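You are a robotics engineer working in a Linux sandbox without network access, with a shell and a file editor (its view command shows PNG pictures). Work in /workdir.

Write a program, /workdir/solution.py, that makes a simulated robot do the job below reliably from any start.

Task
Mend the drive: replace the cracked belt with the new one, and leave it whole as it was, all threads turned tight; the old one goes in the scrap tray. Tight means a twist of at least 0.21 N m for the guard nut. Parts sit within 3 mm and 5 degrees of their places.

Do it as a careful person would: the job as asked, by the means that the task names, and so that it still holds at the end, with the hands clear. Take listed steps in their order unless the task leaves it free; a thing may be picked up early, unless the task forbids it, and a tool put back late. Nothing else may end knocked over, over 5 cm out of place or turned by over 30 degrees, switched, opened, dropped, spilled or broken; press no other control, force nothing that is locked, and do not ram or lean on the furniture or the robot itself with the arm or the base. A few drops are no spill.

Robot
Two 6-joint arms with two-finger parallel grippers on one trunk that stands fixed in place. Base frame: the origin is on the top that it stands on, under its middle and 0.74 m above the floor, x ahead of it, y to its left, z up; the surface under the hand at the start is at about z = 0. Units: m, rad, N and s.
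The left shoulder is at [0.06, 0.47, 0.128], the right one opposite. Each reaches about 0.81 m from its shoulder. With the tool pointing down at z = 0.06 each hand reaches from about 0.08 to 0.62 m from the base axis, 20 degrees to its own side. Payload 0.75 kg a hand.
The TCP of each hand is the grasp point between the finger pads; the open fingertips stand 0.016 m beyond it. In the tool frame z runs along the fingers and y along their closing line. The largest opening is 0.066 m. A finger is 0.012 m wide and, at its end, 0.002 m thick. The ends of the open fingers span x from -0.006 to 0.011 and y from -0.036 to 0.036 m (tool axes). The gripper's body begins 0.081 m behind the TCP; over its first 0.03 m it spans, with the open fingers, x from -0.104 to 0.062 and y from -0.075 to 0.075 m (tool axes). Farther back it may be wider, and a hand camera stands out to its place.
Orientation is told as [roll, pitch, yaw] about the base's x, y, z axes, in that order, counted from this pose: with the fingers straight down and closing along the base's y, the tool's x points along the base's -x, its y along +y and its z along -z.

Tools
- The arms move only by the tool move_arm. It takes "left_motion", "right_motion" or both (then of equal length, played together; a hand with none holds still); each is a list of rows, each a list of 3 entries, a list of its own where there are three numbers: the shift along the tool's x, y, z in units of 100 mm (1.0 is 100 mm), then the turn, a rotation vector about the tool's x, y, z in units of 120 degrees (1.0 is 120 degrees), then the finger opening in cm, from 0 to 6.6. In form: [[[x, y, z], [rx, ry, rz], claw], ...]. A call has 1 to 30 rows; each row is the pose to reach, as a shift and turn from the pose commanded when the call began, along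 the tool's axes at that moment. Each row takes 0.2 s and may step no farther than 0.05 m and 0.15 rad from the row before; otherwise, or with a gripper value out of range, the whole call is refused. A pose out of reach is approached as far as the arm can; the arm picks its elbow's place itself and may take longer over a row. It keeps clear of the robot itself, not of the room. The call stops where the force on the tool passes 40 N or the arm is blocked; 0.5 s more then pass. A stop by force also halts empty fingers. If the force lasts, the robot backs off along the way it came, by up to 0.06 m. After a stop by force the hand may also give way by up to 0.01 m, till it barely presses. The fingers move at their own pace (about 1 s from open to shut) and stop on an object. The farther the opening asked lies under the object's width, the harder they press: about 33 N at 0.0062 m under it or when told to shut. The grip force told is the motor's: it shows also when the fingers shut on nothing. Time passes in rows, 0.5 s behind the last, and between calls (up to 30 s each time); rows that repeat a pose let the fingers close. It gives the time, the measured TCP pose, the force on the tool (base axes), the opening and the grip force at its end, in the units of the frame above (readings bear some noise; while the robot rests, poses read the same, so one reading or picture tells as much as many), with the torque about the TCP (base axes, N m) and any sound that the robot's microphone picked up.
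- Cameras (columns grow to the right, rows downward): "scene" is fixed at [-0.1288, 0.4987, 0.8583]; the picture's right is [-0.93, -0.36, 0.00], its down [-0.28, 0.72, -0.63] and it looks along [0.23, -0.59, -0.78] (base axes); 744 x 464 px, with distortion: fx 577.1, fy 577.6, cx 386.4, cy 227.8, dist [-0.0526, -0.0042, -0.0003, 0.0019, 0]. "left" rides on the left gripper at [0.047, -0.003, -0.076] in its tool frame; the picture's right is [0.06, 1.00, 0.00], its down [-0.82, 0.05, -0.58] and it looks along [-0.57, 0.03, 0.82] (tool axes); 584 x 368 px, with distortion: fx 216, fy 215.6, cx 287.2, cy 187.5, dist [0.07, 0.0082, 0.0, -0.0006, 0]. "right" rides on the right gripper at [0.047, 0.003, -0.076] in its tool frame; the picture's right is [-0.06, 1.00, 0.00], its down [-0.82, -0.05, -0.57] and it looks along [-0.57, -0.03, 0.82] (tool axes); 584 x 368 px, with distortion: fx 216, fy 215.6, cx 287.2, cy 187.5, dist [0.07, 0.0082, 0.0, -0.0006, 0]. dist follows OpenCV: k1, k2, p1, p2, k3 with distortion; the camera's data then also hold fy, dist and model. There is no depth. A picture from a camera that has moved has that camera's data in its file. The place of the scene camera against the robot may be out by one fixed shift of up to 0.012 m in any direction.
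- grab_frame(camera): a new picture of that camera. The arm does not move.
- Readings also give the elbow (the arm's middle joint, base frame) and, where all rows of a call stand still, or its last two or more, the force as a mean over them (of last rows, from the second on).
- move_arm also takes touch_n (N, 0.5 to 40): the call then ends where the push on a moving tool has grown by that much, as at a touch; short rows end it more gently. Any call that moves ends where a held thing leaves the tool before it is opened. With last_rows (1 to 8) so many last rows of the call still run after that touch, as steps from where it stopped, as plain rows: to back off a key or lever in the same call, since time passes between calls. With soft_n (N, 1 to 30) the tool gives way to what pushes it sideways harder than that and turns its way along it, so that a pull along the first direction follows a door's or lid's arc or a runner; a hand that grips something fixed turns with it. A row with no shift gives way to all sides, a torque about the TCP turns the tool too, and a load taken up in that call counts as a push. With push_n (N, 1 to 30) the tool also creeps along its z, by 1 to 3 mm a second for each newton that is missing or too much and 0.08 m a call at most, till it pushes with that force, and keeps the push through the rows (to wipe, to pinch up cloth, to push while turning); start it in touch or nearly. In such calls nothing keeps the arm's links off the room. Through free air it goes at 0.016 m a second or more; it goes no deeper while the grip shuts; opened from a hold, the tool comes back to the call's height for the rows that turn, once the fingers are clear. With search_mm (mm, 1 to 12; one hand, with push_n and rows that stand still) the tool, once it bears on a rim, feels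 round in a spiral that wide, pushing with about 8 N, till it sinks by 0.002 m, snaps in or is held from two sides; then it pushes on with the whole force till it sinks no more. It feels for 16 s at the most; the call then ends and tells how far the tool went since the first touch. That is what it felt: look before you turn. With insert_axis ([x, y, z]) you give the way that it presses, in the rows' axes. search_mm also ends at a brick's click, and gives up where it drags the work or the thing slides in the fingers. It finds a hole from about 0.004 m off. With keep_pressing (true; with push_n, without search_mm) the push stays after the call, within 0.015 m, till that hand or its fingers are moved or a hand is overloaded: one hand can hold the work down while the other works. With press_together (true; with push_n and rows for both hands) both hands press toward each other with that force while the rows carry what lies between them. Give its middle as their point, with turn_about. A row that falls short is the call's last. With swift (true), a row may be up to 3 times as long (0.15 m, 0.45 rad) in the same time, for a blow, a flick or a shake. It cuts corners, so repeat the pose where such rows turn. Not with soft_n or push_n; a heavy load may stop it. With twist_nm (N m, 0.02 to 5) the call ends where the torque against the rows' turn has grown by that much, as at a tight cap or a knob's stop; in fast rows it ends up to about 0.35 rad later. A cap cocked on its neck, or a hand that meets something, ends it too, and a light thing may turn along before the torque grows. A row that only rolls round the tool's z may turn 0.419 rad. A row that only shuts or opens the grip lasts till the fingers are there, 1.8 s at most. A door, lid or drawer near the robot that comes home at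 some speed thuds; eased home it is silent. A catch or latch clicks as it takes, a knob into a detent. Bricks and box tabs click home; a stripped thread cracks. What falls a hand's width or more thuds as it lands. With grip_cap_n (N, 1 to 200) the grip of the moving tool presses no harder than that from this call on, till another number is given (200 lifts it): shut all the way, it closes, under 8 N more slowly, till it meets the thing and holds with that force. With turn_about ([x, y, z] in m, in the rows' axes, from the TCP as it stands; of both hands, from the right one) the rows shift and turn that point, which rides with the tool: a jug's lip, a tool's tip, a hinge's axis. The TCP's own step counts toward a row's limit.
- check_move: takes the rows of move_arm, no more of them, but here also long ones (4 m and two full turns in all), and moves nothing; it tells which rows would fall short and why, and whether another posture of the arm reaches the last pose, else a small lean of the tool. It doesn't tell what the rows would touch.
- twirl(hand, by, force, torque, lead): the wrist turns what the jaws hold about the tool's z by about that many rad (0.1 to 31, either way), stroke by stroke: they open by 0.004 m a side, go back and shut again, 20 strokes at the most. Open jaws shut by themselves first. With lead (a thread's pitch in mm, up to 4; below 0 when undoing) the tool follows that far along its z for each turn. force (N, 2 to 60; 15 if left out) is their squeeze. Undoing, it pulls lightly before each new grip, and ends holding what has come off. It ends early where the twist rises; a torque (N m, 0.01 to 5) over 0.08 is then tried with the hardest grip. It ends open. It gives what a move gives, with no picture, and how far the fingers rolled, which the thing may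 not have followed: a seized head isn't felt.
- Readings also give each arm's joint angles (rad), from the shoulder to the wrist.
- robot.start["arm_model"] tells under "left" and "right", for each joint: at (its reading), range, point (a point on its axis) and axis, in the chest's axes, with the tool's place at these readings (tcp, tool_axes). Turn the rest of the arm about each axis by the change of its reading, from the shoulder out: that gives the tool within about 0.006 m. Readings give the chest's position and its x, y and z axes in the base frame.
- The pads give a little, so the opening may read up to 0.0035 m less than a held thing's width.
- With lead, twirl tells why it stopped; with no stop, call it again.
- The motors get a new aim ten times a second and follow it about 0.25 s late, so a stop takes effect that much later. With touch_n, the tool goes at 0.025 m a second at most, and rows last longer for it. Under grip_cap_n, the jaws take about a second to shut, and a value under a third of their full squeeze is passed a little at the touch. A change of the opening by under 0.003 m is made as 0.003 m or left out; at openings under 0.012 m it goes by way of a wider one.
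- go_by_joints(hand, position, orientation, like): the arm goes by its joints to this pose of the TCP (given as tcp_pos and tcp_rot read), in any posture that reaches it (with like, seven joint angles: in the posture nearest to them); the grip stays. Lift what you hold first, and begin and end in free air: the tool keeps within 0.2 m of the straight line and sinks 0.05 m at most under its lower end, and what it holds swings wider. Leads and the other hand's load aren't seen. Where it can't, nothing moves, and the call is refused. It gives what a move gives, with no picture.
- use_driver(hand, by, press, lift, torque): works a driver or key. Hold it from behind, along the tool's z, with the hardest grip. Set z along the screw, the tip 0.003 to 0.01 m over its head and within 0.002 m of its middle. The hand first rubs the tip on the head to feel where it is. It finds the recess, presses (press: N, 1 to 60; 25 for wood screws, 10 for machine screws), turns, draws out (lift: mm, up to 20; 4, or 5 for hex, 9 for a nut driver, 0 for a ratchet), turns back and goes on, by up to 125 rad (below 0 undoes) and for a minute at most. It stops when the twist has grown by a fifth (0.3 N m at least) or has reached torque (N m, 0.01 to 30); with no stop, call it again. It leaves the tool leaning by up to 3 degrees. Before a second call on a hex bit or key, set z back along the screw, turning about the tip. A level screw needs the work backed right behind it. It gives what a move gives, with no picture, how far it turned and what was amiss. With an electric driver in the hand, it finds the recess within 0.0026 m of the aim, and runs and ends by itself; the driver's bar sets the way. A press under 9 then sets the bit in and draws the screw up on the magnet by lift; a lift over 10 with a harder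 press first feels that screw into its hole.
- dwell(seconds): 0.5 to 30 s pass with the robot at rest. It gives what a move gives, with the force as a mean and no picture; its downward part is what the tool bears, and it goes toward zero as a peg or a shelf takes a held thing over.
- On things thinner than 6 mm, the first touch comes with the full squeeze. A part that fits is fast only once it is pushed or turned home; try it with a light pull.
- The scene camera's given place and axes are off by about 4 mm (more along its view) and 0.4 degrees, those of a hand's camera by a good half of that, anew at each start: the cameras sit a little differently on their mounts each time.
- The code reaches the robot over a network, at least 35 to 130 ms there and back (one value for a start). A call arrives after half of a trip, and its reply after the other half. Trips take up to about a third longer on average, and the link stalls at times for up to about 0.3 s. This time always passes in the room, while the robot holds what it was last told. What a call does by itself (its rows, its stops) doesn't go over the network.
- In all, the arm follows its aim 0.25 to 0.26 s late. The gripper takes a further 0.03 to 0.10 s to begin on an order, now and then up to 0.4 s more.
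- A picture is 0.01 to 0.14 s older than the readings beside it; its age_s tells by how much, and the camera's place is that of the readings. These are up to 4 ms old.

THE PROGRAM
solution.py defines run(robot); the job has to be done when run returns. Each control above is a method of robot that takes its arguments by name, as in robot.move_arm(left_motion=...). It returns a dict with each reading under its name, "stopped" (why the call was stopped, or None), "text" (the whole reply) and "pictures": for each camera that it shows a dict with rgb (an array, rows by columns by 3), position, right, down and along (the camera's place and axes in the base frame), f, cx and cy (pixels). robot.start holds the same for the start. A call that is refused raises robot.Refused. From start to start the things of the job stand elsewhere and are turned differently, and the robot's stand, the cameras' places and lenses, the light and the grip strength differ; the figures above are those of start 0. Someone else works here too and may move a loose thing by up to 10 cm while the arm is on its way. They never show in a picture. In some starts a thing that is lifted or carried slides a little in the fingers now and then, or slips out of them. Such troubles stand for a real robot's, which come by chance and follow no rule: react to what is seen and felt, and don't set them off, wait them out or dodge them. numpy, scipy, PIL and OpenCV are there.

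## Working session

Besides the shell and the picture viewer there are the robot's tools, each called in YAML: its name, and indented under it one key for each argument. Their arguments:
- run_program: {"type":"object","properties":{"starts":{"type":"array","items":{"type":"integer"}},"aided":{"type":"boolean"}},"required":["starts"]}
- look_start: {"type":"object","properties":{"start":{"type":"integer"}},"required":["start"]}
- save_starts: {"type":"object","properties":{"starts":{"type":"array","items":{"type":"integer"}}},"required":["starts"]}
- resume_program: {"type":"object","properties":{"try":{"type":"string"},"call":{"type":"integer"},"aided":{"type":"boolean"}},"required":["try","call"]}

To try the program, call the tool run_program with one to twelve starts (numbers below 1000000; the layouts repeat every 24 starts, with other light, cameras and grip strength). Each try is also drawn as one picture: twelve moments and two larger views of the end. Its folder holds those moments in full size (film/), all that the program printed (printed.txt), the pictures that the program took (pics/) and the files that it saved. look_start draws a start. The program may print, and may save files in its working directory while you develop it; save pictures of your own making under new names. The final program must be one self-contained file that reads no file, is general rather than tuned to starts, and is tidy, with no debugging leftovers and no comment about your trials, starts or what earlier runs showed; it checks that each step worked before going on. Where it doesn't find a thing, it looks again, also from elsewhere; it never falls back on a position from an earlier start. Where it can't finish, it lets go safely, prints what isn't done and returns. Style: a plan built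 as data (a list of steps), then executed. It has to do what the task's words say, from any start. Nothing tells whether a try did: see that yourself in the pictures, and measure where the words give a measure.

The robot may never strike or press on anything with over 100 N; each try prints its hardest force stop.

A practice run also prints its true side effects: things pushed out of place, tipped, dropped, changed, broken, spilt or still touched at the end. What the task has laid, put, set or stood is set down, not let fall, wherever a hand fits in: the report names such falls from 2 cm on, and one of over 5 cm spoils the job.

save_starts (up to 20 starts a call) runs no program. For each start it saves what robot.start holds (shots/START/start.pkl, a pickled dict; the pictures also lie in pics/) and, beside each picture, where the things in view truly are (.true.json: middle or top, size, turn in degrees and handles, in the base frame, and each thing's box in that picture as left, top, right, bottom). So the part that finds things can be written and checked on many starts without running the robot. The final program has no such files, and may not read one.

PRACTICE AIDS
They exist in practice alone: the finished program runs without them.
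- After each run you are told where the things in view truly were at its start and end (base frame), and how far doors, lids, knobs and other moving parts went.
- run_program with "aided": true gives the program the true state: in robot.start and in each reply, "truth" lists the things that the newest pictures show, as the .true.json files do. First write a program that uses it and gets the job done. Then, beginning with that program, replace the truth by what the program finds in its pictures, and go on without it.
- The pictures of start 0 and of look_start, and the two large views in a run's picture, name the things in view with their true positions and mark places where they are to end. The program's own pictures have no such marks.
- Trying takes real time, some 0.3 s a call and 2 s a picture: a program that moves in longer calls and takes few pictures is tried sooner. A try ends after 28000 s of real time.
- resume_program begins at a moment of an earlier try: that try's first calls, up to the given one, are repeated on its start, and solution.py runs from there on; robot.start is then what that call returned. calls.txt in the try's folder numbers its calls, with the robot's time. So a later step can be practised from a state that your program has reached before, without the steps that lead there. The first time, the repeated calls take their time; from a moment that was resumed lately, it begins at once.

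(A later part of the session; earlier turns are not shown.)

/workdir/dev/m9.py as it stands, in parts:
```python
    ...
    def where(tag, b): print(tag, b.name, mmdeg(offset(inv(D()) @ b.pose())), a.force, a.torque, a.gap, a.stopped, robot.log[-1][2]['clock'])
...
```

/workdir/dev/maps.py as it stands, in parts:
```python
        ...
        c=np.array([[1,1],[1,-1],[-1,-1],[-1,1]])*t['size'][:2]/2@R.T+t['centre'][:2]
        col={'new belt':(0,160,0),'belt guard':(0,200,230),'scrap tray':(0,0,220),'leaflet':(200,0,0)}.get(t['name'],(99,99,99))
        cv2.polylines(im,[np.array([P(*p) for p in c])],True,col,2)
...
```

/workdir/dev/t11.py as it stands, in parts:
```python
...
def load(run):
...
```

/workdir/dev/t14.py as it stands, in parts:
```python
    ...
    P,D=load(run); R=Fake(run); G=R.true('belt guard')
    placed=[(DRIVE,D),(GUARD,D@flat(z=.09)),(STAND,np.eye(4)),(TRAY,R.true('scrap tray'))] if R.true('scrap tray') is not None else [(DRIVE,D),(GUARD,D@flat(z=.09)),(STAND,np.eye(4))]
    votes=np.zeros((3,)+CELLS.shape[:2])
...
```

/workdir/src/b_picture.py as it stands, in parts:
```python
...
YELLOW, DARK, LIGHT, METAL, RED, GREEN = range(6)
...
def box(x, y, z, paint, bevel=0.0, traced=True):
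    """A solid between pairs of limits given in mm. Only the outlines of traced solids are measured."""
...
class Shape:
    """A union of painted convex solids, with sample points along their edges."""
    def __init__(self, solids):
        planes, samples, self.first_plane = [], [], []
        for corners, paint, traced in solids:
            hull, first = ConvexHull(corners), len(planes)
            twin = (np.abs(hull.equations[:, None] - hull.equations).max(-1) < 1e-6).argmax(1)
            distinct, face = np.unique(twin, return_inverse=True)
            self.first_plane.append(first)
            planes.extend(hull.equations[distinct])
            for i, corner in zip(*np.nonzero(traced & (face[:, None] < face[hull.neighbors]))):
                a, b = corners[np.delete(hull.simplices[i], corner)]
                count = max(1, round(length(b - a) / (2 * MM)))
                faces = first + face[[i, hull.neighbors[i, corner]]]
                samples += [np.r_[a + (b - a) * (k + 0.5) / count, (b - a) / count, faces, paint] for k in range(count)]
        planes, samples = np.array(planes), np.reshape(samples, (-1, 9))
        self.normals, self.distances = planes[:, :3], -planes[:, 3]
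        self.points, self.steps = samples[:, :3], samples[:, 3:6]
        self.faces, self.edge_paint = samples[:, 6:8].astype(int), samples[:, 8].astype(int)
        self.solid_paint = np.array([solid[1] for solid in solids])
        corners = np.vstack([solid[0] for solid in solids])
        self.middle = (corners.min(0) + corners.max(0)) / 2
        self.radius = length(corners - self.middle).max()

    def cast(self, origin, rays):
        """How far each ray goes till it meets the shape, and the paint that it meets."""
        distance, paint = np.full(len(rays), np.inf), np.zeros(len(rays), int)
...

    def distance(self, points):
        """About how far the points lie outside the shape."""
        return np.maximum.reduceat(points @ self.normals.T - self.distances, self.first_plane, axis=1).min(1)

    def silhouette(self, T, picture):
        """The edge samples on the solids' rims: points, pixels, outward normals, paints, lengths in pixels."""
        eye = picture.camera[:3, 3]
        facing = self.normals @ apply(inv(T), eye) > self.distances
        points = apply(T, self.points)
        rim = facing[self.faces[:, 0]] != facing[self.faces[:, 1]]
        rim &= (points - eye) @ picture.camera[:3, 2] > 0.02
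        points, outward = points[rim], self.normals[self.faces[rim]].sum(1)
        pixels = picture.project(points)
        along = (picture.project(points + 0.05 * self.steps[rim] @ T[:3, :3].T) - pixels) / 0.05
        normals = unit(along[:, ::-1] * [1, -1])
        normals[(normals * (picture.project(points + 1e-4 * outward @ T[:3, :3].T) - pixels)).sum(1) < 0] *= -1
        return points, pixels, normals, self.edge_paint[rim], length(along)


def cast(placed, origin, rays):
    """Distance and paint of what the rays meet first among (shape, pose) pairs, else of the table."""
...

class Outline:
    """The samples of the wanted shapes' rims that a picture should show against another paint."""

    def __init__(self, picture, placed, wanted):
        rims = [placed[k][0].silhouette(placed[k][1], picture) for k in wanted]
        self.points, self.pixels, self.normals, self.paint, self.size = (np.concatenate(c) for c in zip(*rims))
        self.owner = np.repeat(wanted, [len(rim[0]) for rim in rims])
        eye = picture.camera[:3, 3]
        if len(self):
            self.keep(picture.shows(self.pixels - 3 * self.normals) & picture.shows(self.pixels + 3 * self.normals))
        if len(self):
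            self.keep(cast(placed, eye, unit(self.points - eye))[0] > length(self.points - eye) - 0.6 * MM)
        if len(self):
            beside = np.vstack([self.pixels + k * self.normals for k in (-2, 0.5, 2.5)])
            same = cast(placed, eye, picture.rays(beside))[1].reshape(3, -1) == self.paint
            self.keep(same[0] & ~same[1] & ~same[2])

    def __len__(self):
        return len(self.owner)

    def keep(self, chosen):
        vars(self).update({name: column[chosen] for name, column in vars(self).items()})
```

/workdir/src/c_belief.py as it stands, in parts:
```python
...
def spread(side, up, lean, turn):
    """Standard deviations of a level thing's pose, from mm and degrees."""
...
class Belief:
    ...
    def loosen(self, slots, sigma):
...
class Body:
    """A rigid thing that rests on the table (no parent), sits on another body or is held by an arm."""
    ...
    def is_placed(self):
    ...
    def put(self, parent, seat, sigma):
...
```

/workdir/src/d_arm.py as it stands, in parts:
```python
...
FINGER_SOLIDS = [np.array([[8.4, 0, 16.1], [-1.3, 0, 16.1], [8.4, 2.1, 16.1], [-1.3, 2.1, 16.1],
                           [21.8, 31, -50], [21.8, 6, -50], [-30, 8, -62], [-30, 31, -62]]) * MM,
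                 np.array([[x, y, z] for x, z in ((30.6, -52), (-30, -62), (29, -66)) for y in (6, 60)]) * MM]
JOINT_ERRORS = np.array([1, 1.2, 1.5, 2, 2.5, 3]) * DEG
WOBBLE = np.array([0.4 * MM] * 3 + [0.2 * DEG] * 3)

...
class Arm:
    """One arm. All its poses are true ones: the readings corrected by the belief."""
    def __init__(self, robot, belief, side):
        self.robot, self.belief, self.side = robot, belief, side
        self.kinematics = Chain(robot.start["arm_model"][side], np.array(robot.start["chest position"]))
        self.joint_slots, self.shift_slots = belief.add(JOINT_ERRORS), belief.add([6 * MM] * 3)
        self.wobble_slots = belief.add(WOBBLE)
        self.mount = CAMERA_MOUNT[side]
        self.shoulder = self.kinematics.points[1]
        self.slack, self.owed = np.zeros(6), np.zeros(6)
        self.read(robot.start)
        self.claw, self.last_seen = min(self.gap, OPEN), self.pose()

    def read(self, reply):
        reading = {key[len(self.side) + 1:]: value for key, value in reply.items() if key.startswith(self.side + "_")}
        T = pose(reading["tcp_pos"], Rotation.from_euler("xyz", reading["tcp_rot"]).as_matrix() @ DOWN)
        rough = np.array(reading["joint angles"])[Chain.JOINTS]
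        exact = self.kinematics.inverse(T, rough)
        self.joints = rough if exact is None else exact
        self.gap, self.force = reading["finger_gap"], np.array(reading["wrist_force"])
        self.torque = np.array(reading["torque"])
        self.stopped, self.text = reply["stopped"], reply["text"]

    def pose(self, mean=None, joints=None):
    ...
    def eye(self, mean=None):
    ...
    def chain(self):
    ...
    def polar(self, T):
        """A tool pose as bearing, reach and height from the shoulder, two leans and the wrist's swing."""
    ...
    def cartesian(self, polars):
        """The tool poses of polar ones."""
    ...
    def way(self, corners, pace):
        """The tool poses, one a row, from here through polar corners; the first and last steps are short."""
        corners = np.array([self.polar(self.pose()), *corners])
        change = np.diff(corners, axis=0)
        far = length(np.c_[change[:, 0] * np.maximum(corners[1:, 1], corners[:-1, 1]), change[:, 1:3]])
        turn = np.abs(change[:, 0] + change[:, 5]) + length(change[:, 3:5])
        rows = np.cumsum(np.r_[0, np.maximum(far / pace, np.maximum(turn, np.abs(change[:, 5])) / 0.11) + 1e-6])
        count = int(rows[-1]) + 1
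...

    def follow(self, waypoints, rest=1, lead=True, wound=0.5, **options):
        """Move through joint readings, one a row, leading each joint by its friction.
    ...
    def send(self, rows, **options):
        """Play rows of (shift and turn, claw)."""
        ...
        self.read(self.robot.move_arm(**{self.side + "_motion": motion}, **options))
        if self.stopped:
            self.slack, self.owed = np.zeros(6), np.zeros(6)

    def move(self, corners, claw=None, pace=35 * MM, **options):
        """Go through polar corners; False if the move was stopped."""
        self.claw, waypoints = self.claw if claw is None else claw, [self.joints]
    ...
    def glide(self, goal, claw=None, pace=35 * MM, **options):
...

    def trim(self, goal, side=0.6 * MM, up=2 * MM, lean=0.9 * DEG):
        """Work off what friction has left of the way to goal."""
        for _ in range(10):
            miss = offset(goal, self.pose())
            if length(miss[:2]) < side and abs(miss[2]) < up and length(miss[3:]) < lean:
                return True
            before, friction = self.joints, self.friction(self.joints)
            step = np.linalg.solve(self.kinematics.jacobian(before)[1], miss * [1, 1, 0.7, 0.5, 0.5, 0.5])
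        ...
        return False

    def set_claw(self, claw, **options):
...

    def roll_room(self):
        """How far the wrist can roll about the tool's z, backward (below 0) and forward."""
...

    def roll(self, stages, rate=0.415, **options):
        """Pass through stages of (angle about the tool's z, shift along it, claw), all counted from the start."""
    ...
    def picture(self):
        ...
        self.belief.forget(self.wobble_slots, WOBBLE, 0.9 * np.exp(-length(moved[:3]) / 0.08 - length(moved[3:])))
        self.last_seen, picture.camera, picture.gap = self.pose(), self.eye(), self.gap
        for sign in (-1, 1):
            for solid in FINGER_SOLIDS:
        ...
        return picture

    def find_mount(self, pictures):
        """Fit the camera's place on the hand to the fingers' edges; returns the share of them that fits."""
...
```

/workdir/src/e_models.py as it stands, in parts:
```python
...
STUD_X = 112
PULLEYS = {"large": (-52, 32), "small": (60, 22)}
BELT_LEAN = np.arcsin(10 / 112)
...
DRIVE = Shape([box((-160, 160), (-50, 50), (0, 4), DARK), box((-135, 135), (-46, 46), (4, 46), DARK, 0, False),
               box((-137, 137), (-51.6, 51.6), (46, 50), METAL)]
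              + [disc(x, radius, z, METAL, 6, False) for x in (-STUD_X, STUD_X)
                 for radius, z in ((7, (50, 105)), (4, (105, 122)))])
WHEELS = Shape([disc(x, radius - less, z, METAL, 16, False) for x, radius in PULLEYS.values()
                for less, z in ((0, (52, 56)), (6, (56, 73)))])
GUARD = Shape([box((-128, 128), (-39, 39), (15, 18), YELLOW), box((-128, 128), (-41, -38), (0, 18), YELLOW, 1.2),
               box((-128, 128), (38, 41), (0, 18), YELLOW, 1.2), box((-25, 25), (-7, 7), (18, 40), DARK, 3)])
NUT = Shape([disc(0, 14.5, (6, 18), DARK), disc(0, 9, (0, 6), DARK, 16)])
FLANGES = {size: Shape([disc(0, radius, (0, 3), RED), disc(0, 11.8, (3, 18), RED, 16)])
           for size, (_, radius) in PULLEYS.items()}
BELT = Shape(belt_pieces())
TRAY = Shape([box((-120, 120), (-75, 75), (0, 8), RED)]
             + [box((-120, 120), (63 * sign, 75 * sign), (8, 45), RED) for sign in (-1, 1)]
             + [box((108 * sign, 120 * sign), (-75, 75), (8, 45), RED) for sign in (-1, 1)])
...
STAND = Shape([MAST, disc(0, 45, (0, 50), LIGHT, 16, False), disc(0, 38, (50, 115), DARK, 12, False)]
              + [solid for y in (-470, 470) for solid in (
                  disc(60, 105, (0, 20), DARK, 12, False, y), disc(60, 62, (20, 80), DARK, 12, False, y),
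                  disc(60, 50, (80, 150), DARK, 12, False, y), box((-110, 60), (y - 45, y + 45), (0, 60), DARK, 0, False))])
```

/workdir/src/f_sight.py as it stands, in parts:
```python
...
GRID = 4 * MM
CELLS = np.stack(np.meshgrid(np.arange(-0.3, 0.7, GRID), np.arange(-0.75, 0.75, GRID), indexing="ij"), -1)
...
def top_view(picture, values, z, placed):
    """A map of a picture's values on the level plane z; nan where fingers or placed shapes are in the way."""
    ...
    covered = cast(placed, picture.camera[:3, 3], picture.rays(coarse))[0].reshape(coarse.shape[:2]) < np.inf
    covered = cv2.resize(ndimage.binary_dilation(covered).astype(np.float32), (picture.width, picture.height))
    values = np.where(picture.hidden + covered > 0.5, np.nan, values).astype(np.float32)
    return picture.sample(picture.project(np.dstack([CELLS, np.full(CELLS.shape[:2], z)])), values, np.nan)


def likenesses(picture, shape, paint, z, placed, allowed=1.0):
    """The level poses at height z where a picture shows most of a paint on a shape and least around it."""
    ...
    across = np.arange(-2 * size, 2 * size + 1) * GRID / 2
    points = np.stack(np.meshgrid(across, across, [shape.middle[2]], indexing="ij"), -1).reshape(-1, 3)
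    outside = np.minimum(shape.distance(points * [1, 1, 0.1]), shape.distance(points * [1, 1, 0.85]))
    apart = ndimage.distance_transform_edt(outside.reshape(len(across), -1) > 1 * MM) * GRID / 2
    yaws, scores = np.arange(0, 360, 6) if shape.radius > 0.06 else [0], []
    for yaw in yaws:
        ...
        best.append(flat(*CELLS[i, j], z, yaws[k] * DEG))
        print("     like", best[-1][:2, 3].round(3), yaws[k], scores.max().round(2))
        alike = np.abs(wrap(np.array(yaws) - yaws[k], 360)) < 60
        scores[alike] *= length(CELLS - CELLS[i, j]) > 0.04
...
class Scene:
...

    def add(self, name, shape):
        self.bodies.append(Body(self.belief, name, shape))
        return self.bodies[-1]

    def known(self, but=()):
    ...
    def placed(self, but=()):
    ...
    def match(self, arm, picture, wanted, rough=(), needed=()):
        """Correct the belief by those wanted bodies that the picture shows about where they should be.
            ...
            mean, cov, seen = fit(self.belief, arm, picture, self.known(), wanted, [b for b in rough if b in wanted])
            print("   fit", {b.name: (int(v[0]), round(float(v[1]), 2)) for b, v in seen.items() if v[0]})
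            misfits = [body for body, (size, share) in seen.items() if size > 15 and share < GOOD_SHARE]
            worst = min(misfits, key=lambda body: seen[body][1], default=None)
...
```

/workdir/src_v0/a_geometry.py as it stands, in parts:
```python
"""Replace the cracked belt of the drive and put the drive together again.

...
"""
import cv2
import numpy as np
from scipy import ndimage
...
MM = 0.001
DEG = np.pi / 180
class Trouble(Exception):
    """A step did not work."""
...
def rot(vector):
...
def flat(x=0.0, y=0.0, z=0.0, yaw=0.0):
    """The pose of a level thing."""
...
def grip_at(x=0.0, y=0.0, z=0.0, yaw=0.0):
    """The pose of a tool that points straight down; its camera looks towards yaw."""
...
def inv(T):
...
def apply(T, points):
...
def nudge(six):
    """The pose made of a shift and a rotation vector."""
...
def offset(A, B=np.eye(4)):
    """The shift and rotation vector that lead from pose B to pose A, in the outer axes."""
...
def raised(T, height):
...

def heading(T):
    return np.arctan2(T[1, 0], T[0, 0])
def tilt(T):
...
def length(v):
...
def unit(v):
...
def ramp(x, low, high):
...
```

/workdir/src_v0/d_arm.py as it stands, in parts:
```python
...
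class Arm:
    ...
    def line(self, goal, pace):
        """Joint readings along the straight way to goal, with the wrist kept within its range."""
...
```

View /workdir/pics/m.png

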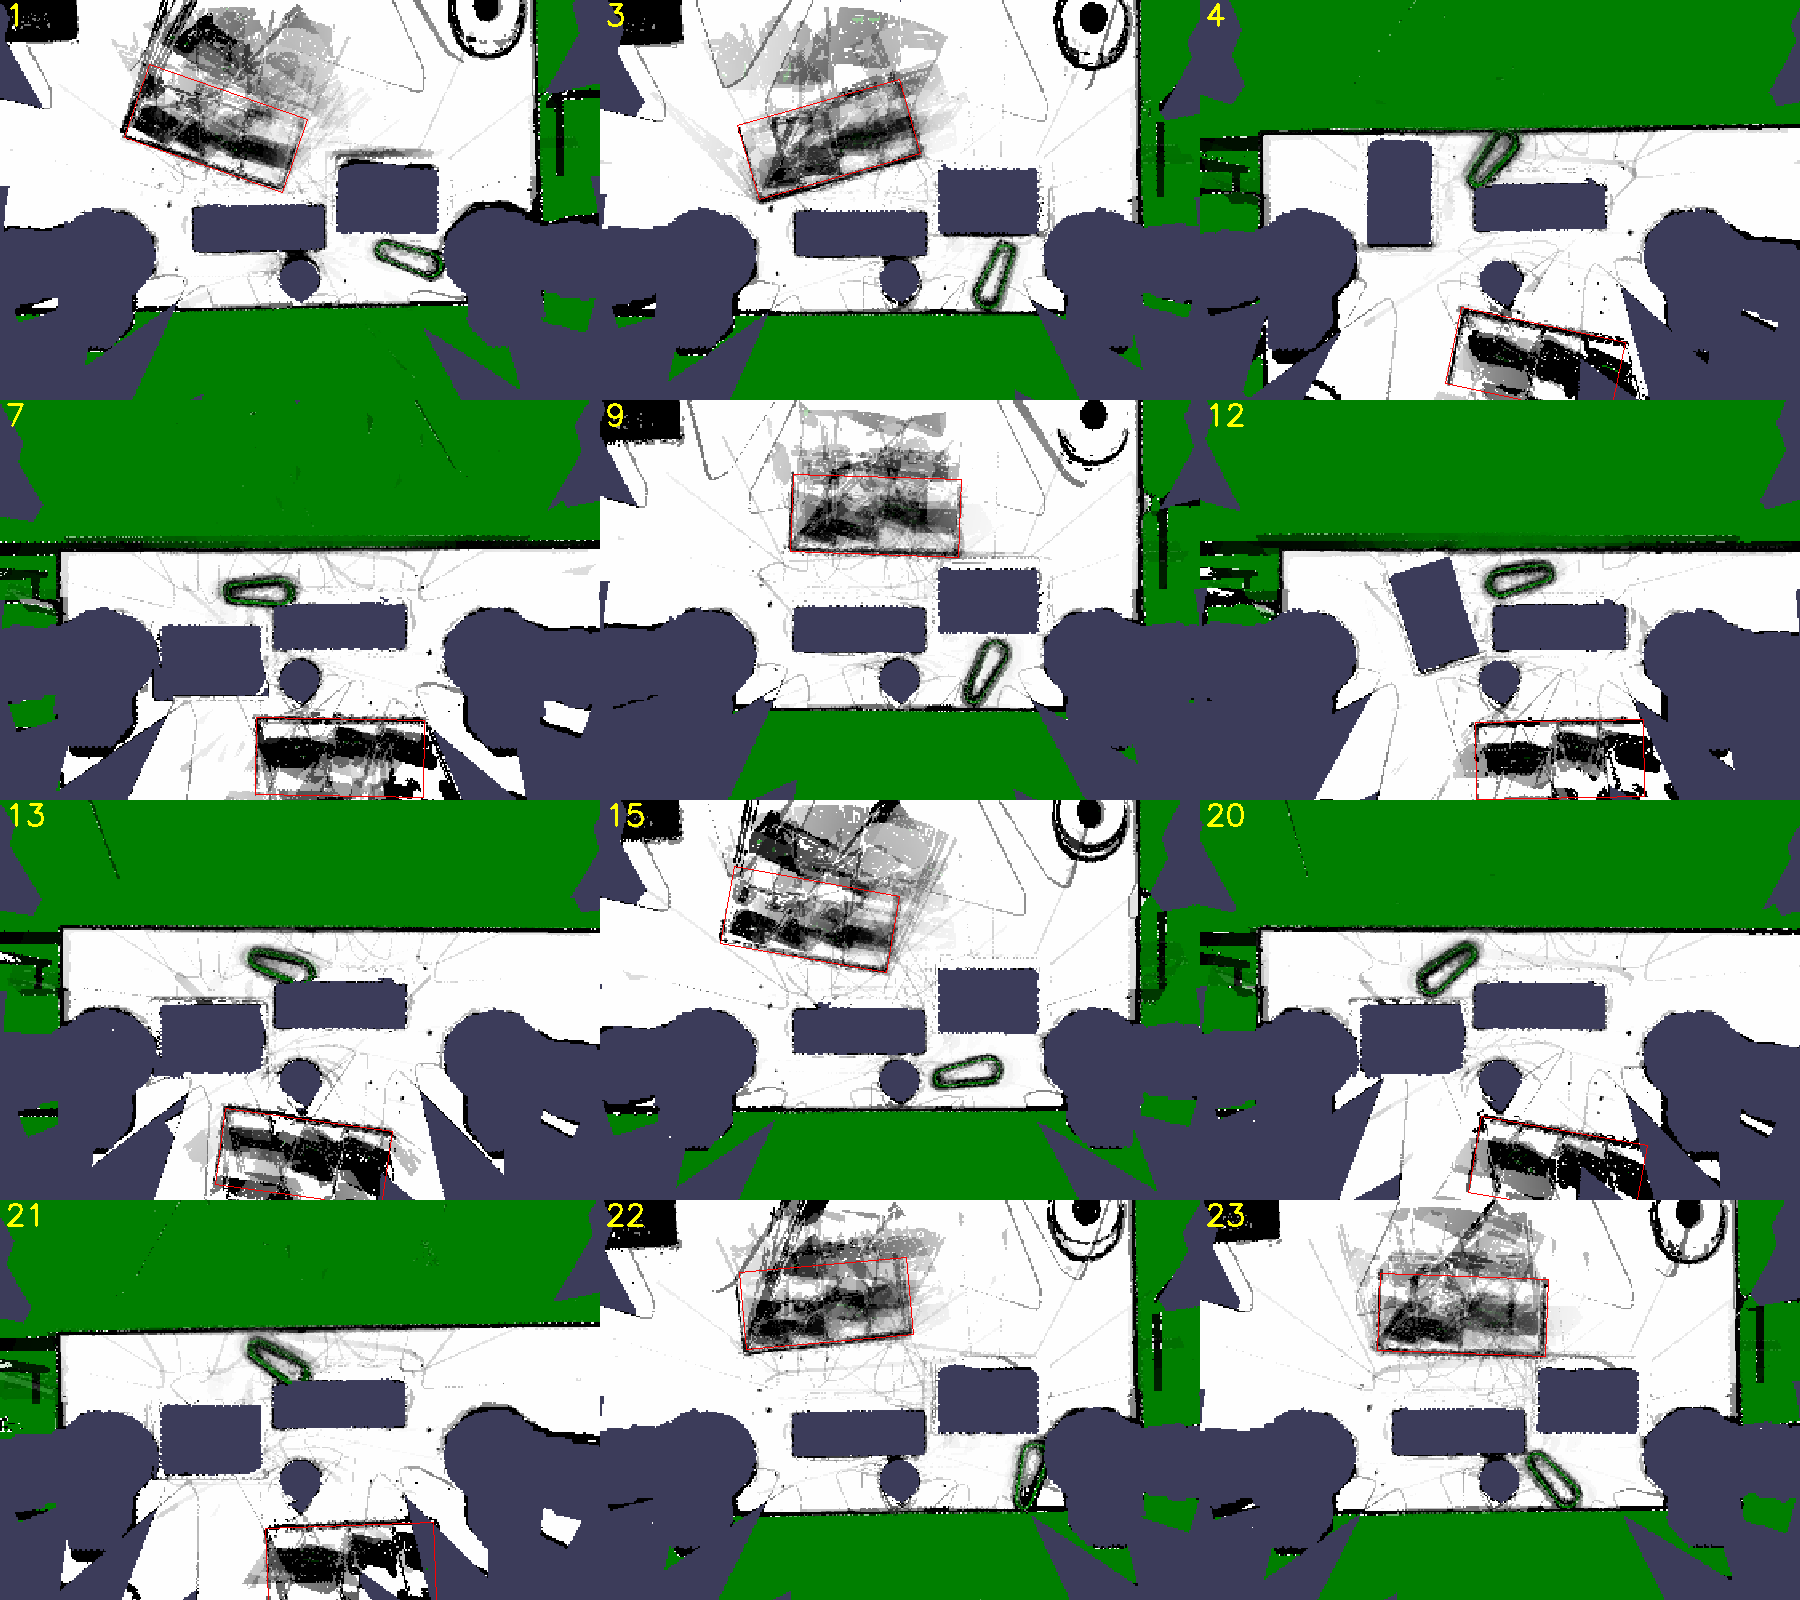

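```bash
cd /workdir && python3 - <<'E'
p='src/b_picture.py'; s=open(p).read()
a=s.index('    def distance(self'); b=s.index('    def silhouette(self')
s=s[:a]+s[b:]
s=s.replace('''class Outline:''','''def heights(placed, places):
    """How high the placed shapes stand over each (x, y)."""
    sky = np.array([0, 0, 200.0])
    rays = unit(np.c_[places.reshape(-1, 2), np.zeros(places.size // 2)] - sky)
    return np.maximum(sky[2] + cast(placed, sky, rays)[0] * rays[:, 2], 0).reshape(places.shape[:-1])


class Outline:''')
s=s.replace('''        self.radius = length(corners - self.middle).max()
''','''        self.radius = length(corners - self.middle).max()
        self.probes = np.unique((self.points / (12 * MM)).round(), axis=0, return_index=True)[1]
        self.probes = self.points[self.probes]
''')
open(p,'w').write(s)

p='src/a_geometry.py'; s=open(p).read()
s=s.replace('''def heading(T):''','''def spun(T, angle, centre=None):
    """A pose turned about the vertical through centre, or through itself."""
    centre = T[:3, 3] if centre is None else centre
    return flat(*centre, angle) @ flat(*-centre) @ T


def heading(T):''')
open(p,'w').write(s)

p='src/d_arm.py'; s=open(p).read()
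s=s.replace("corners = np.array([self.polar(self.pose()), *corners])","corners = np.array([self.polar(self.pose(joints=self.joints + self.owed)), *corners])")
s=s.replace('''        if self.stopped:
            self.slack, self.owed = np.zeros(6), np.zeros(6)
''','''        if self.stopped:
            self.slack, self.owed = np.zeros(6), np.zeros(6)
        if self.load and self.gap < 0.4 * self.load.width:
            raise Trouble(f"the {self.load.name} has left the fingers")
''')
s=s.replace('''        self.shoulder = self.kinematics.points[1]
''','''        self.shoulder, self.load = self.kinematics.points[1], None
''')
s=s.replace('''    def roll_room(self):''','''    def relax(self):
        """Take back what the arm was told to go beyond the thing that it touches."""
        self.slack = 0.5 * self.slack
        self.follow([self.joints], lead=False, wound=0)

    def roll_room(self):''')
s=s.replace('''    def trim(self, goal, side=0.6 * MM, up=2 * MM, lean=0.9 * DEG):
        """Work off what friction has left of the way to goal."""
        for _ in range(10):
            miss = offset(goal, self.pose())
            if length(miss[:2]) < side and abs(miss[2]) < up and length(miss[3:]) < lean:
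                return True
''','''    def trim(self, goal, side=0.6 * MM, along=0.6 * MM, up=2 * MM, lean=0.9 * DEG):
        """Work off what friction has left of the way to goal; side counts along the fingers' closing line."""
        self.owed = np.zeros(6)
        for _ in range(10):
            miss = offset(goal, self.pose())
            ahead, aside = miss[:2] @ unit(goal[:2, :2].T).T
            if np.hypot(aside / side, ahead / along) < 1 and abs(miss[2]) < up and length(miss[3:]) < lean:
                return True
''')
s=s.replace('''        self.last_seen, picture.camera, picture.gap = self.pose(), self.eye(), self.gap
''','''        self.last_seen, picture.camera, picture.gap, picture.joints = self.pose(), self.eye(), self.gap, self.joints
''')
s=s.replace('''WOBBLE = ''','''FINGER = Shape([(solid, DARK, True) for solid in FINGER_SOLIDS])
PALM = Shape([box((-32, 32), (-75, 75), (-115, -81), DARK), box((30, 62), (-16, 16), (-100, -68), DARK),
              box((-125, -30), (-25, 25), (-150, -95), DARK)])
WOBBLE = ''',1)
open(p,'w').write(s)

p='src/f_sight.py'; s=open(p).read()
s=s.replace('''    points = np.stack(np.meshgrid(across, across, [shape.middle[2]], indexing="ij"), -1).reshape(-1, 3)
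    outside = np.minimum(shape.distance(points * [1, 1, 0.1]), shape.distance(points * [1, 1, 0.85]))
    apart = ndimage.distance_transform_edt(outside.reshape(len(across), -1) > 1 * MM) * GRID / 2
''','''    outside = heights([(shape, np.eye(4))], np.stack(np.meshgrid(across, across, indexing="ij"), -1)) == 0
    apart = ndimage.distance_transform_edt(outside) * GRID / 2
''')
s=s.replace('''        print("     like", best[-1][:2, 3].round(3), yaws[k], scores.max().round(2))
''','')
s=s.replace('''            print("   fit", {b.name: (int(v[0]), round(float(v[1]), 2)) for b, v in seen.items() if v[0]})
''','')
s=s.replace('''    covered = cv2.resize(ndimage.binary_dilation(covered).astype(np.float32), (picture.width, picture.height))
    values = np.where(picture.hidden + covered > 0.5, np.nan, values).astype(np.float32)
''','''    covered = cv2.resize(covered.astype(np.float32), (picture.width, picture.height)) + picture.hidden
    values = np.where(cv2.dilate(covered, np.ones((9, 9))) > 0.5, np.nan, values).astype(np.float32)
''')
s=s.replace('''    def add(self, name, shape):
        self.bodies.append(Body(self.belief, name, shape))
        return self.bodies[-1]
''','''    def add(self, kind, *details):
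        self.bodies.append(kind(self.belief, *details))
        return self.bodies[-1]
''')
open(p,'w').write(s)
E
cat >> src/e_models.py <<'E'
ALL_ROUND = np.arange(0, 360, 15) * DEG


class Part(Body):
    """A loose thing, with the paint that it is known by, the tool's poses on it and its place in the drive."""
    paint, turns = DARK, [0.0]
    owner = place = last_place = None

    def belongs(self, owner, x, z):
        self.owner, self.place = owner, flat(x * MM, 0, z * MM)
        return self

    def home(self):
        return self.owner.pose() @ self.place

    def mount(self):
        self.put(self.owner, self.place, spread(0.15, 0.1, 0.05, 0.05))
        return self

    def off_home(self):
        return offset(inv(self.home()) @ self.pose())

    def lose(self):
        self.last_place, self.parent, self.seat = self.pose()[:3, 3], None, None


class Nut(Part):
    width, claw, entry, turns = 29 * MM, 45 * MM, 14 * MM, ALL_ROUND
    grips = [grip_at(z=21 * MM)]


class Flange(Part):
    width, claw, entry, turns, paint = 23 * MM, 40 * MM, 10 * MM, ALL_ROUND, RED
    grips = [grip_at(z=22 * MM)]


class Guard(Part):
    width, claw, entry, paint = 14 * MM, 36 * MM, 17 * MM, YELLOW
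    grips = [grip_at(z=38 * MM, yaw=yaw) for yaw in (0, np.pi)]


class Belt(Part):
    width, claw, entry, turns = 2.2 * MM, 20 * MM, 17 * MM, [0.0, -12 * DEG, 12 * DEG]
    grips = [grip_at(x * MM, side * (24 - x * np.tan(BELT_LEAN)) * MM, 19 * MM, yaw - side * BELT_LEAN)
             @ pose(rotation=rot([0, -lean * DEG, 0]))
             for x, yaw in ((24, np.pi), (-2, 0)) for side in (-1, 1) for lean in (0, 8, 15)]


class NewBelt(Belt):
    paint = GREEN


class Tray(Part):
    paint = RED
E
cat > src/g_bench.py <<'E'


# ---------------------------------------------------------------- where there is room

HOVER = 35 * MM
HIGHEST = 0.31
CLUTTER_HEIGHT = 0.28


def grown(values, radius):
    size = 2 * round(radius / GRID) + 1
    return cv2.dilate(values.astype(np.float32), cv2.getStructuringElement(cv2.MORPH_ELLIPSE, (size, size)))


def cell_of(points):
    index = ((points[..., :2] - CELLS[0, 0]) / GRID + 0.5).astype(int)
    return np.clip(index[..., 0], 0, CELLS.shape[0] - 1), np.clip(index[..., 1], 0, CELLS.shape[1] - 1)


def hand_probes(claw, load=None, held=None):
    """Points on a hand with open fingers, and on a load that it holds."""
    finger = FINGER.probes + [0, claw / 2, 0]
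    return np.vstack([PALM.probes, finger, finger * [1, -1, 1]] + ([apply(held, load.shape.probes)] if load else []))


def strain(arm, T):
    """How awkward a tool pose is for an arm; infinite where it cannot work."""
    _, reach, _, _, _, swing = arm.polar(T)
    stretch = max(arm.stretch(T), arm.stretch(raised(T, HOVER)))
    if stretch > 0.592 or reach < 0.15 or abs(swing) > 166 * DEG:
        return np.inf
    return 2 * ramp(stretch, 0.44, 0.592) ** 2 + 2 * ramp(reach, 0.24, 0.15) ** 2 + 0.1 * swing ** 2 + tilt(T)


class Bench(Scene):
    """The scene with a map of the table: where it is blank, and where unknown things stand."""

    def __init__(self):
        super().__init__()
        self.blank = self.clutter = np.zeros(CELLS.shape[:2])

    def map_table(self, pictures):
        votes = np.zeros((3, *CELLS.shape[:2]))
        for picture in pictures:
            grey, top = picture.image.mean(-1), picture.image.max(-1)
            grain = np.abs(cv2.GaussianBlur(grey, (0, 0), 1) - cv2.GaussianBlur(grey, (0, 0), 3)) / (grey + 0.1)
            blank = (grey > 0.42) & (picture.image.min(-1) > 0.85 * top) & (grain < 0.022)
            floor = (picture.image[..., 1] > 1.15 * picture.image[..., 0]) & (grey < 0.5)
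            seen = top_view(picture, blank + 2.0 * floor, 0, self.placed())
            slant = length(CELLS - picture.camera[:2, 3]) / picture.camera[2, 3]
            votes += np.array([np.abs(seen - 1) < 0.3, seen > 1.7, np.isfinite(seen)]) * (slant < 1.7) / (1 + slant ** 2) ** 2
        floor, blank = votes[1] > 0.5 * votes[2], votes[0] > 0.65 * votes[2]
        floor = grown(ndimage.binary_opening(floor, iterations=4), 16 * MM) > 0
        known = grown(heights(self.placed(), CELLS), 12 * MM) > 0
        patches, _ = ndimage.label((votes[2] > 0) & ~blank & ~floor & ~known)
        large = np.bincount(patches.ravel()) > 40
        clutter = -grown(-grown((patches > 0) & large[patches], 44 * MM), 36 * MM) > 0
        self.blank = ((votes[2] > 0) | known) & ~floor & ~clutter
        self.clutter = np.minimum(4 * GRID * ndimage.distance_transform_edt(clutter), CLUTTER_HEIGHT)

    def hazard(self, but=()):
        """A function that tells how near probes on the tool come to anything, at each of some tool poses."""
        solid = heights(self.placed(but), CELLS)
        layers = [(weight, np.where(tops > 0, tops + margin, -1))
                  for weight, margin, tops in ((5, 0, solid), (1, 5 * MM, grown(solid, 8 * MM)),
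                                               (0.3, 10 * MM, grown(solid, 16 * MM)), (0.1, 18 * MM, grown(solid, 28 * MM)),
                                               (0.5, 10 * MM, self.clutter), (0.2, 15 * MM, grown(self.clutter, 20 * MM)))]

        def rate(poses, probes):
            points = probes @ np.swapaxes(poses[:, :3, :3], 1, 2) + poses[:, None, :3, 3]
            cells = cell_of(points)
            touches = [(weight, (points[..., 2] < tops[cells]).sum(1)) for weight, tops in layers]
            return sum(weight * np.log2(1 + count) / 2 for weight, count in touches) + 5 * (points[..., 2] < -2 * MM).any(1)
        return rate

    def route(self, arm, goal):
        """The polar corners of a short way to goal that keeps clear of everything."""
        start, end = arm.polar(arm.pose()), arm.polar(goal)
        rate = self.hazard([arm.load])
        probes = hand_probes(max(arm.claw, arm.gap), arm.load, arm.load and inv(arm.pose()) @ arm.load.pose())
        low, routes = max(start[2], end[2]), []
        for z, first, last, detour, turned in product(np.arange(low, max(low, HIGHEST) + 0.02, 0.03), (0, 0.3), (1, 0.7),
                                                      (0, -0.07, 0.07), (0.5, 0, 1)):
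            corners = start + np.outer([first, 0.5, last, 1], end - start)
            corners[:3, 2] = z
            corners[1, 1] = max(corners[1, 1] + detour, 0.18)
            corners[:3, 5] = start[5] + (end - start)[5] * np.interp([first, 0.5, last], [0, 0.5, 1], [0, turned, 1])
            corners[:3, 5] += (turned != 0.5) * (start[0] + (end - start)[0] * turned - corners[:3, 0]) * [0, 1, 0]
            poses = arm.way(corners, 25 * MM)
            if arm.stretch(poses).max() < max(0.595, arm.stretch(poses[0])) + MM and np.abs(corners[:, 5]).max() < 172 * DEG:
                routes.append((len(poses) * 0.1 + rate(poses, probes).sum(), corners))
        if not routes:
            raise Trouble(f"the {arm.side} arm has no way there")
        return min(routes, key=lambda route: route[0])[1]

    def easiest(self, choices, but, claw, load=None):
        """The choice with the least strain and hazard among (choice, arm, tool poses, extra cost)."""
        rate, rated = self.hazard(but), []
        for choice, arm, poses, extra in choices:
            probes = hand_probes(claw, load, load and inv(arm.pose()) @ load.pose())
            cost = extra + sum(strain(arm, T) for T in poses)
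            if np.isfinite(cost):
                rated.append((cost + rate(np.array(poses), probes).sum(), choice))
        if not rated:
            raise Trouble("no hand reaches there")
        return min(rated, key=lambda entry: entry[0])[1]

    def parking(self, arm, part, grip, reserved=()):
        """A blank place on the table for a part, as near to where it is as there is room."""
        taken = heights(self.placed([part]) + list(reserved), CELLS) > 0
        room = np.minimum(ndimage.distance_transform_edt(~taken), ndimage.distance_transform_edt(self.blank) + 3) * GRID
        spots = CELLS[::3, ::3][room[::3, ::3] > 30 * MM]
        spots = spots[np.abs(length(spots - arm.shoulder[:2]) - 0.33) < 0.15]
        now, choices = part.pose(), []
        outline = part.shape.probes
        for turn in np.arange(-90, 91, 15) * DEG if isinstance(part, Guard) else [0]:
            yaw = heading(now) + turn
            free = room[cell_of(spots[:, None] + apply(flat(yaw=yaw), outline)[:, :2])].min(1)
            cost = 4 * length(spots - now[:2, 3]) + 0.3 * abs(turn) + 2 * ramp(free, 40 * MM, 18 * MM) ** 2
            for k in np.flatnonzero(free > 18 * MM):
                facing = yaw if isinstance(part, Guard) else arm.polar(flat(*spots[k]))[0]
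                choices.append((cost[k], flat(*spots[k], 0, facing)))
        choices.sort(key=lambda choice: choice[0])
        return self.easiest([(T, arm, [T @ grip], cost) for cost, T in choices[:600]], [part], part.claw)
E
cat > src/h_job.py <<'E'


# ---------------------------------------------------------------- the job

REST = np.array([0, 0.25, HIGHEST, 0, 0, 0])
TABLE_MIDDLE = flat(0.15)
HIGH_VIEWS = [(0.22, 0.28, 0), (0.30, 0.29, 80), (0.30, 0.29, -80)]
LOW_VIEWS = [(0.28, 0.19, 30), (0.36, 0.19, -25), (0.45, 0.18, 0)]
IN_HAND = np.array([1.5 * MM, 0.4 * MM, 1.5 * MM, 0.8 * DEG, 3 * DEG, 0.8 * DEG])
NUDGES = np.array([[0, 0], [0, 0], [0, 1.5], [0, -1.5], [1.5, 0], [-1.5, 0]]) * MM
PITCH = 1.25 * MM
THREAD = 5.6 * 2 * np.pi
FREE_NUT = 7 * MM
TIGHT = 0.21


class Job(Bench):
    def __init__(self, robot):
        super().__init__()
        self.arms = [Arm(robot, self.belief, side) for side in ("left", "right")]
        self.add(Body, "stand", STAND).put(None, np.eye(4), np.zeros(6))
        self.drive, self.wheels = self.add(Part, "drive", DRIVE), self.add(Body, "pulleys", WHEELS)
        self.guard = self.add(Guard, "guard", GUARD).belongs(self.drive, 0, 90).mount()
        self.nuts = [self.add(Nut, name, NUT).belongs(self.drive, x, 108).mount()
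                     for name, x in (("first nut", -STUD_X), ("second nut", STUD_X))]
        self.flanges = [self.add(Flange, size + " flange", FLANGES[size]).belongs(self.wheels, x, 73).mount()
                        for size, (x, _) in PULLEYS.items()]
        self.old_belt = self.add(Belt, "cracked belt", BELT).belongs(self.wheels, 0, 56).mount()
        self.new_belt = self.add(NewBelt, "new belt", BELT).belongs(self.wheels, 0, 56)
        self.tray = self.add(Tray, "scrap tray", TRAY)
        self.near, self.far = self.arms

    def named(self, name):
        return next(body for body in self.bodies if body.name == name)

    # ---- looking

    def landmarks(self):
        mounted = [part for part in (self.guard, *self.nuts) if part.parent is part.owner]
        if self.guard not in mounted:
            mounted = [part for part in (*self.flanges, self.old_belt, self.new_belt) if part.parent is part.owner]
        return [self.drive, *mounted]

    def look(self, arm, *parts, rough=(), picture=None):
        """Correct the belief by a picture; True if it shows the given parts about where they should be."""
        picture = picture or arm.picture()
        if arm.load in parts:
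            self.belief.loosen(arm.load.slots, IN_HAND * [1, 1, 1, 1, 1, len(arm.load.turns) < 4])
        others = [body for body in self.landmarks() if body not in parts]
        return bool(self.match(arm, picture, [*parts, *others], rough, parts))

    def spot(self, arm, picture, part, z=0.0, allowed=1.0):
        """Seek a part in a picture, lying level at height z."""
        for T in likenesses(picture, part.shape, part.paint, z, self.placed([part]), allowed):
            part.put(None, T, spread(10, 0, 0, 6 * (len(part.turns) < 4)))
            if self.look(arm, part, picture=picture):
                return True
            part.seat = None
        return False

    def spot_drive(self, arm, picture):
        nearby = length(CELLS - arm.pose()[:2, 3]) < 0.3
        for T in likenesses(picture, GUARD, YELLOW, self.guard.place[2, 3], self.placed(), nearby):
            self.drive.put(None, T @ inv(self.guard.place), spread(50, 0, 0, 10))
            if self.look(arm, self.guard, *self.nuts[:0], rough=[self.drive, self.guard], picture=picture):
                return True
            self.drive.seat = None
        return False

    def sweep(self, around=None):
        """Bring a hand to one viewpoint after another, first those near a place."""
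        views = [(arm, np.array([bearing * DEG * -np.sign(arm.shoulder[1]), reach, 0.3, 0, 0, swing * DEG]))
                 for arm in self.arms if not arm.load for bearing in (100, 70, 40, 10)
                 for reach, swing in ((0.22, 0), (0.34, 70), (0.34, -70), (0.42, 0))]
        if around is not None:
            views.sort(key=lambda view: length(apply(view[0].cartesian([view[1]])[0], [-0.05, 0, 0.3]) - around))
        for arm, view in views:
            goal = arm.cartesian([view])
            if self.hazard()(goal, hand_probes(arm.claw))[0] < 0.5:
                self.travel(arm, goal[0])
                yield arm

    def find(self, part):
        """Look for a part whose place is not known, from more and more viewpoints."""
        if part.is_placed():
            return
        for arm in self.sweep(part.last_place):
            if self.spot(arm, arm.picture(), part):
                return
        raise Trouble(f"the {part.name} is nowhere to be seen")

    def confirm(self, arm, part):
        """Make sure that a part is where it should be."""
        if not (self.look(arm, part) or self.look(arm, part, rough=[part])):
            if not part.parent:
                part.lose()
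                self.spot(arm, arm.picture(), part)
            raise Trouble(f"the {part.name} is not where it was")

    # ---- moving

    def go(self, arm, goal, claw=None, pace=35 * MM):
        if not arm.glide(goal, claw, pace):
            raise Trouble(f"the {arm.side} arm was stopped: {arm.stopped}")

    def travel(self, arm, goal):
        for other in self.arms:
            if other is not arm and length(other.polar(other.pose()) - REST) > 0.2:
                self.pass_along(other, self.route(other, other.cartesian([REST])[0]))
        self.pass_along(arm, self.route(arm, goal))

    def pass_along(self, arm, corners):
        if not arm.move(corners):
            raise Trouble(f"the {arm.side} arm was stopped: {arm.stopped}")

    def hop(self, arm, goal):
        """Go to a polar pose at the greater of the two heights."""
        corners = np.array([arm.polar(arm.pose()), goal, goal])
        corners[:2, 2] = corners[:, 2].max()
        self.pass_along(arm, corners)

    def sink(self, arm, goal, push=6 * MM, until=lambda: False):
        """Lower the tool along goal's vertical till it lags by push; returns how high over goal it is then."""
        aim = arm.pose(joints=arm.joints + arm.owed)[2, 3] - goal[2, 3]
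        while True:
            height = arm.pose()[2, 3] - goal[2, 3]
            if height - aim > push or aim < -push - 3 * MM or until():
                return height
            aim -= np.clip(push - height + aim, 2 * MM, 6 * MM if height > 2 * MM else 2 * MM)
            if not arm.glide(raised(goal, aim), pace=2 * MM, wound=1):
                return height

    # ---- handling

    def reach_for(self, part, arms, goals=lambda grip: []):
        """Set the open fingers round a part, with a grip that also suits the poses that goals gives for it."""
        self.find(part)
        choices = [((arm, grip, turn), arm, [spun(part.pose() @ grip, turn), *goals(grip)], abs(turn) * (len(part.turns) < 4) * 4)
                   for arm in arms for grip in part.grips for turn in part.turns]
        arm, grip, turn = self.easiest(choices, [part, self.old_belt, self.wheels], part.claw)

        def target():
            return spun(part.pose() @ grip, turn)

        if abs(arm.claw - part.claw) > 3 * MM:
            arm.claw = part.claw
        self.travel(arm, raised(target(), HOVER))
        self.confirm(arm, part)
        self.go(arm, raised(target(), 0.6 * HOVER), pace=8 * MM)
        self.go(arm, target(), pace=6 * MM)
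        for _ in range(2):
            arm.trim(target(), 1 * MM, 2.5 * MM if isinstance(part, Belt) else 1 * MM)
            self.confirm(arm, part)
            if length(offset(target(), arm.pose())[:2]) < 2.5 * MM:
                break
        return arm, grip, turn

    def close_on(self, arm, part, grip, turn):
        arm.set_claw(0)
        if not 0.5 * part.width < arm.gap < part.width + 3 * MM:
            self.open_and_rise(arm, part)
            raise Trouble(f"the fingers did not get hold of the {part.name}")
        tool = arm.pose()
        slip = offset(inv(tool) @ spun(part.pose(), turn, tool[:3, 3]) @ grip)
        part.put(arm, nudge(slip * [1, 0, 1, 0, 1, 0]) @ inv(grip), IN_HAND / 2)
        arm.load, part.grip = part, grip

    def take(self, part, arms, goals=lambda grip: []):
        """Grip a part and lift it clear, unless a hand has it already."""
        if part.parent not in self.arms:
            arm, grip, turn = self.reach_for(part, arms, goals)
            self.close_on(arm, part, grip, turn)
            self.lift(arm)
        return part.parent

    def lift(self, arm):
        self.go(arm, raised(arm.pose(), 22 * MM), pace=4 * MM)
        self.go(arm, raised(arm.pose(), 18 * MM), pace=10 * MM)
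        self.check_load(arm)

    def check_load(self, arm):
        """Measure anew how the load lies in the fingers."""
        picture = arm.picture()
        for wider in (0, 2, 4):
            self.belief.loosen(arm.load.slots, wider * IN_HAND * [1, 0.3, 1, 0.3, 1, 0.3])
            if self.look(arm, arm.load, picture=picture):
                return
        raise Trouble(f"the {arm.load.name} does not lie in the fingers as it should")

    def open_and_rise(self, arm, part):
        arm.load = None
        arm.set_claw(part.claw)
        self.go(arm, raised(arm.pose(), HOVER), pace=8 * MM)

    def let_go(self, arm, parent, z, sigma):
        """Open the fingers, leaving the load level on its support, and see where it has come to lie."""
        part = arm.load
        arm.relax()
        T = part.pose() if parent is None else inv(parent.pose()) @ part.pose()
        part.put(parent, flat(*T[:2, 3], z, heading(T)), sigma * [1, 1, 1, 1, 1, len(part.turns) < 4])
        self.open_and_rise(arm, part)
        self.confirm(arm, part)

    def tool_for(self, arm, T):
        """The tool's pose that puts its load at T."""
        return T @ inv(arm.load.pose()) @ arm.pose()

    def set_down(self, arm, place, parent=None, hover=HOVER):
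        self.travel(arm, self.tool_for(arm, raised(place(), hover)))
        self.check_load(arm)
        if parent:
            self.confirm(arm, parent)
        self.go(arm, self.tool_for(arm, raised(place(), 6 * MM)), pace=8 * MM)
        if self.sink(arm, self.tool_for(arm, place()), 4 * MM) > 5 * MM:
            self.lift(arm)
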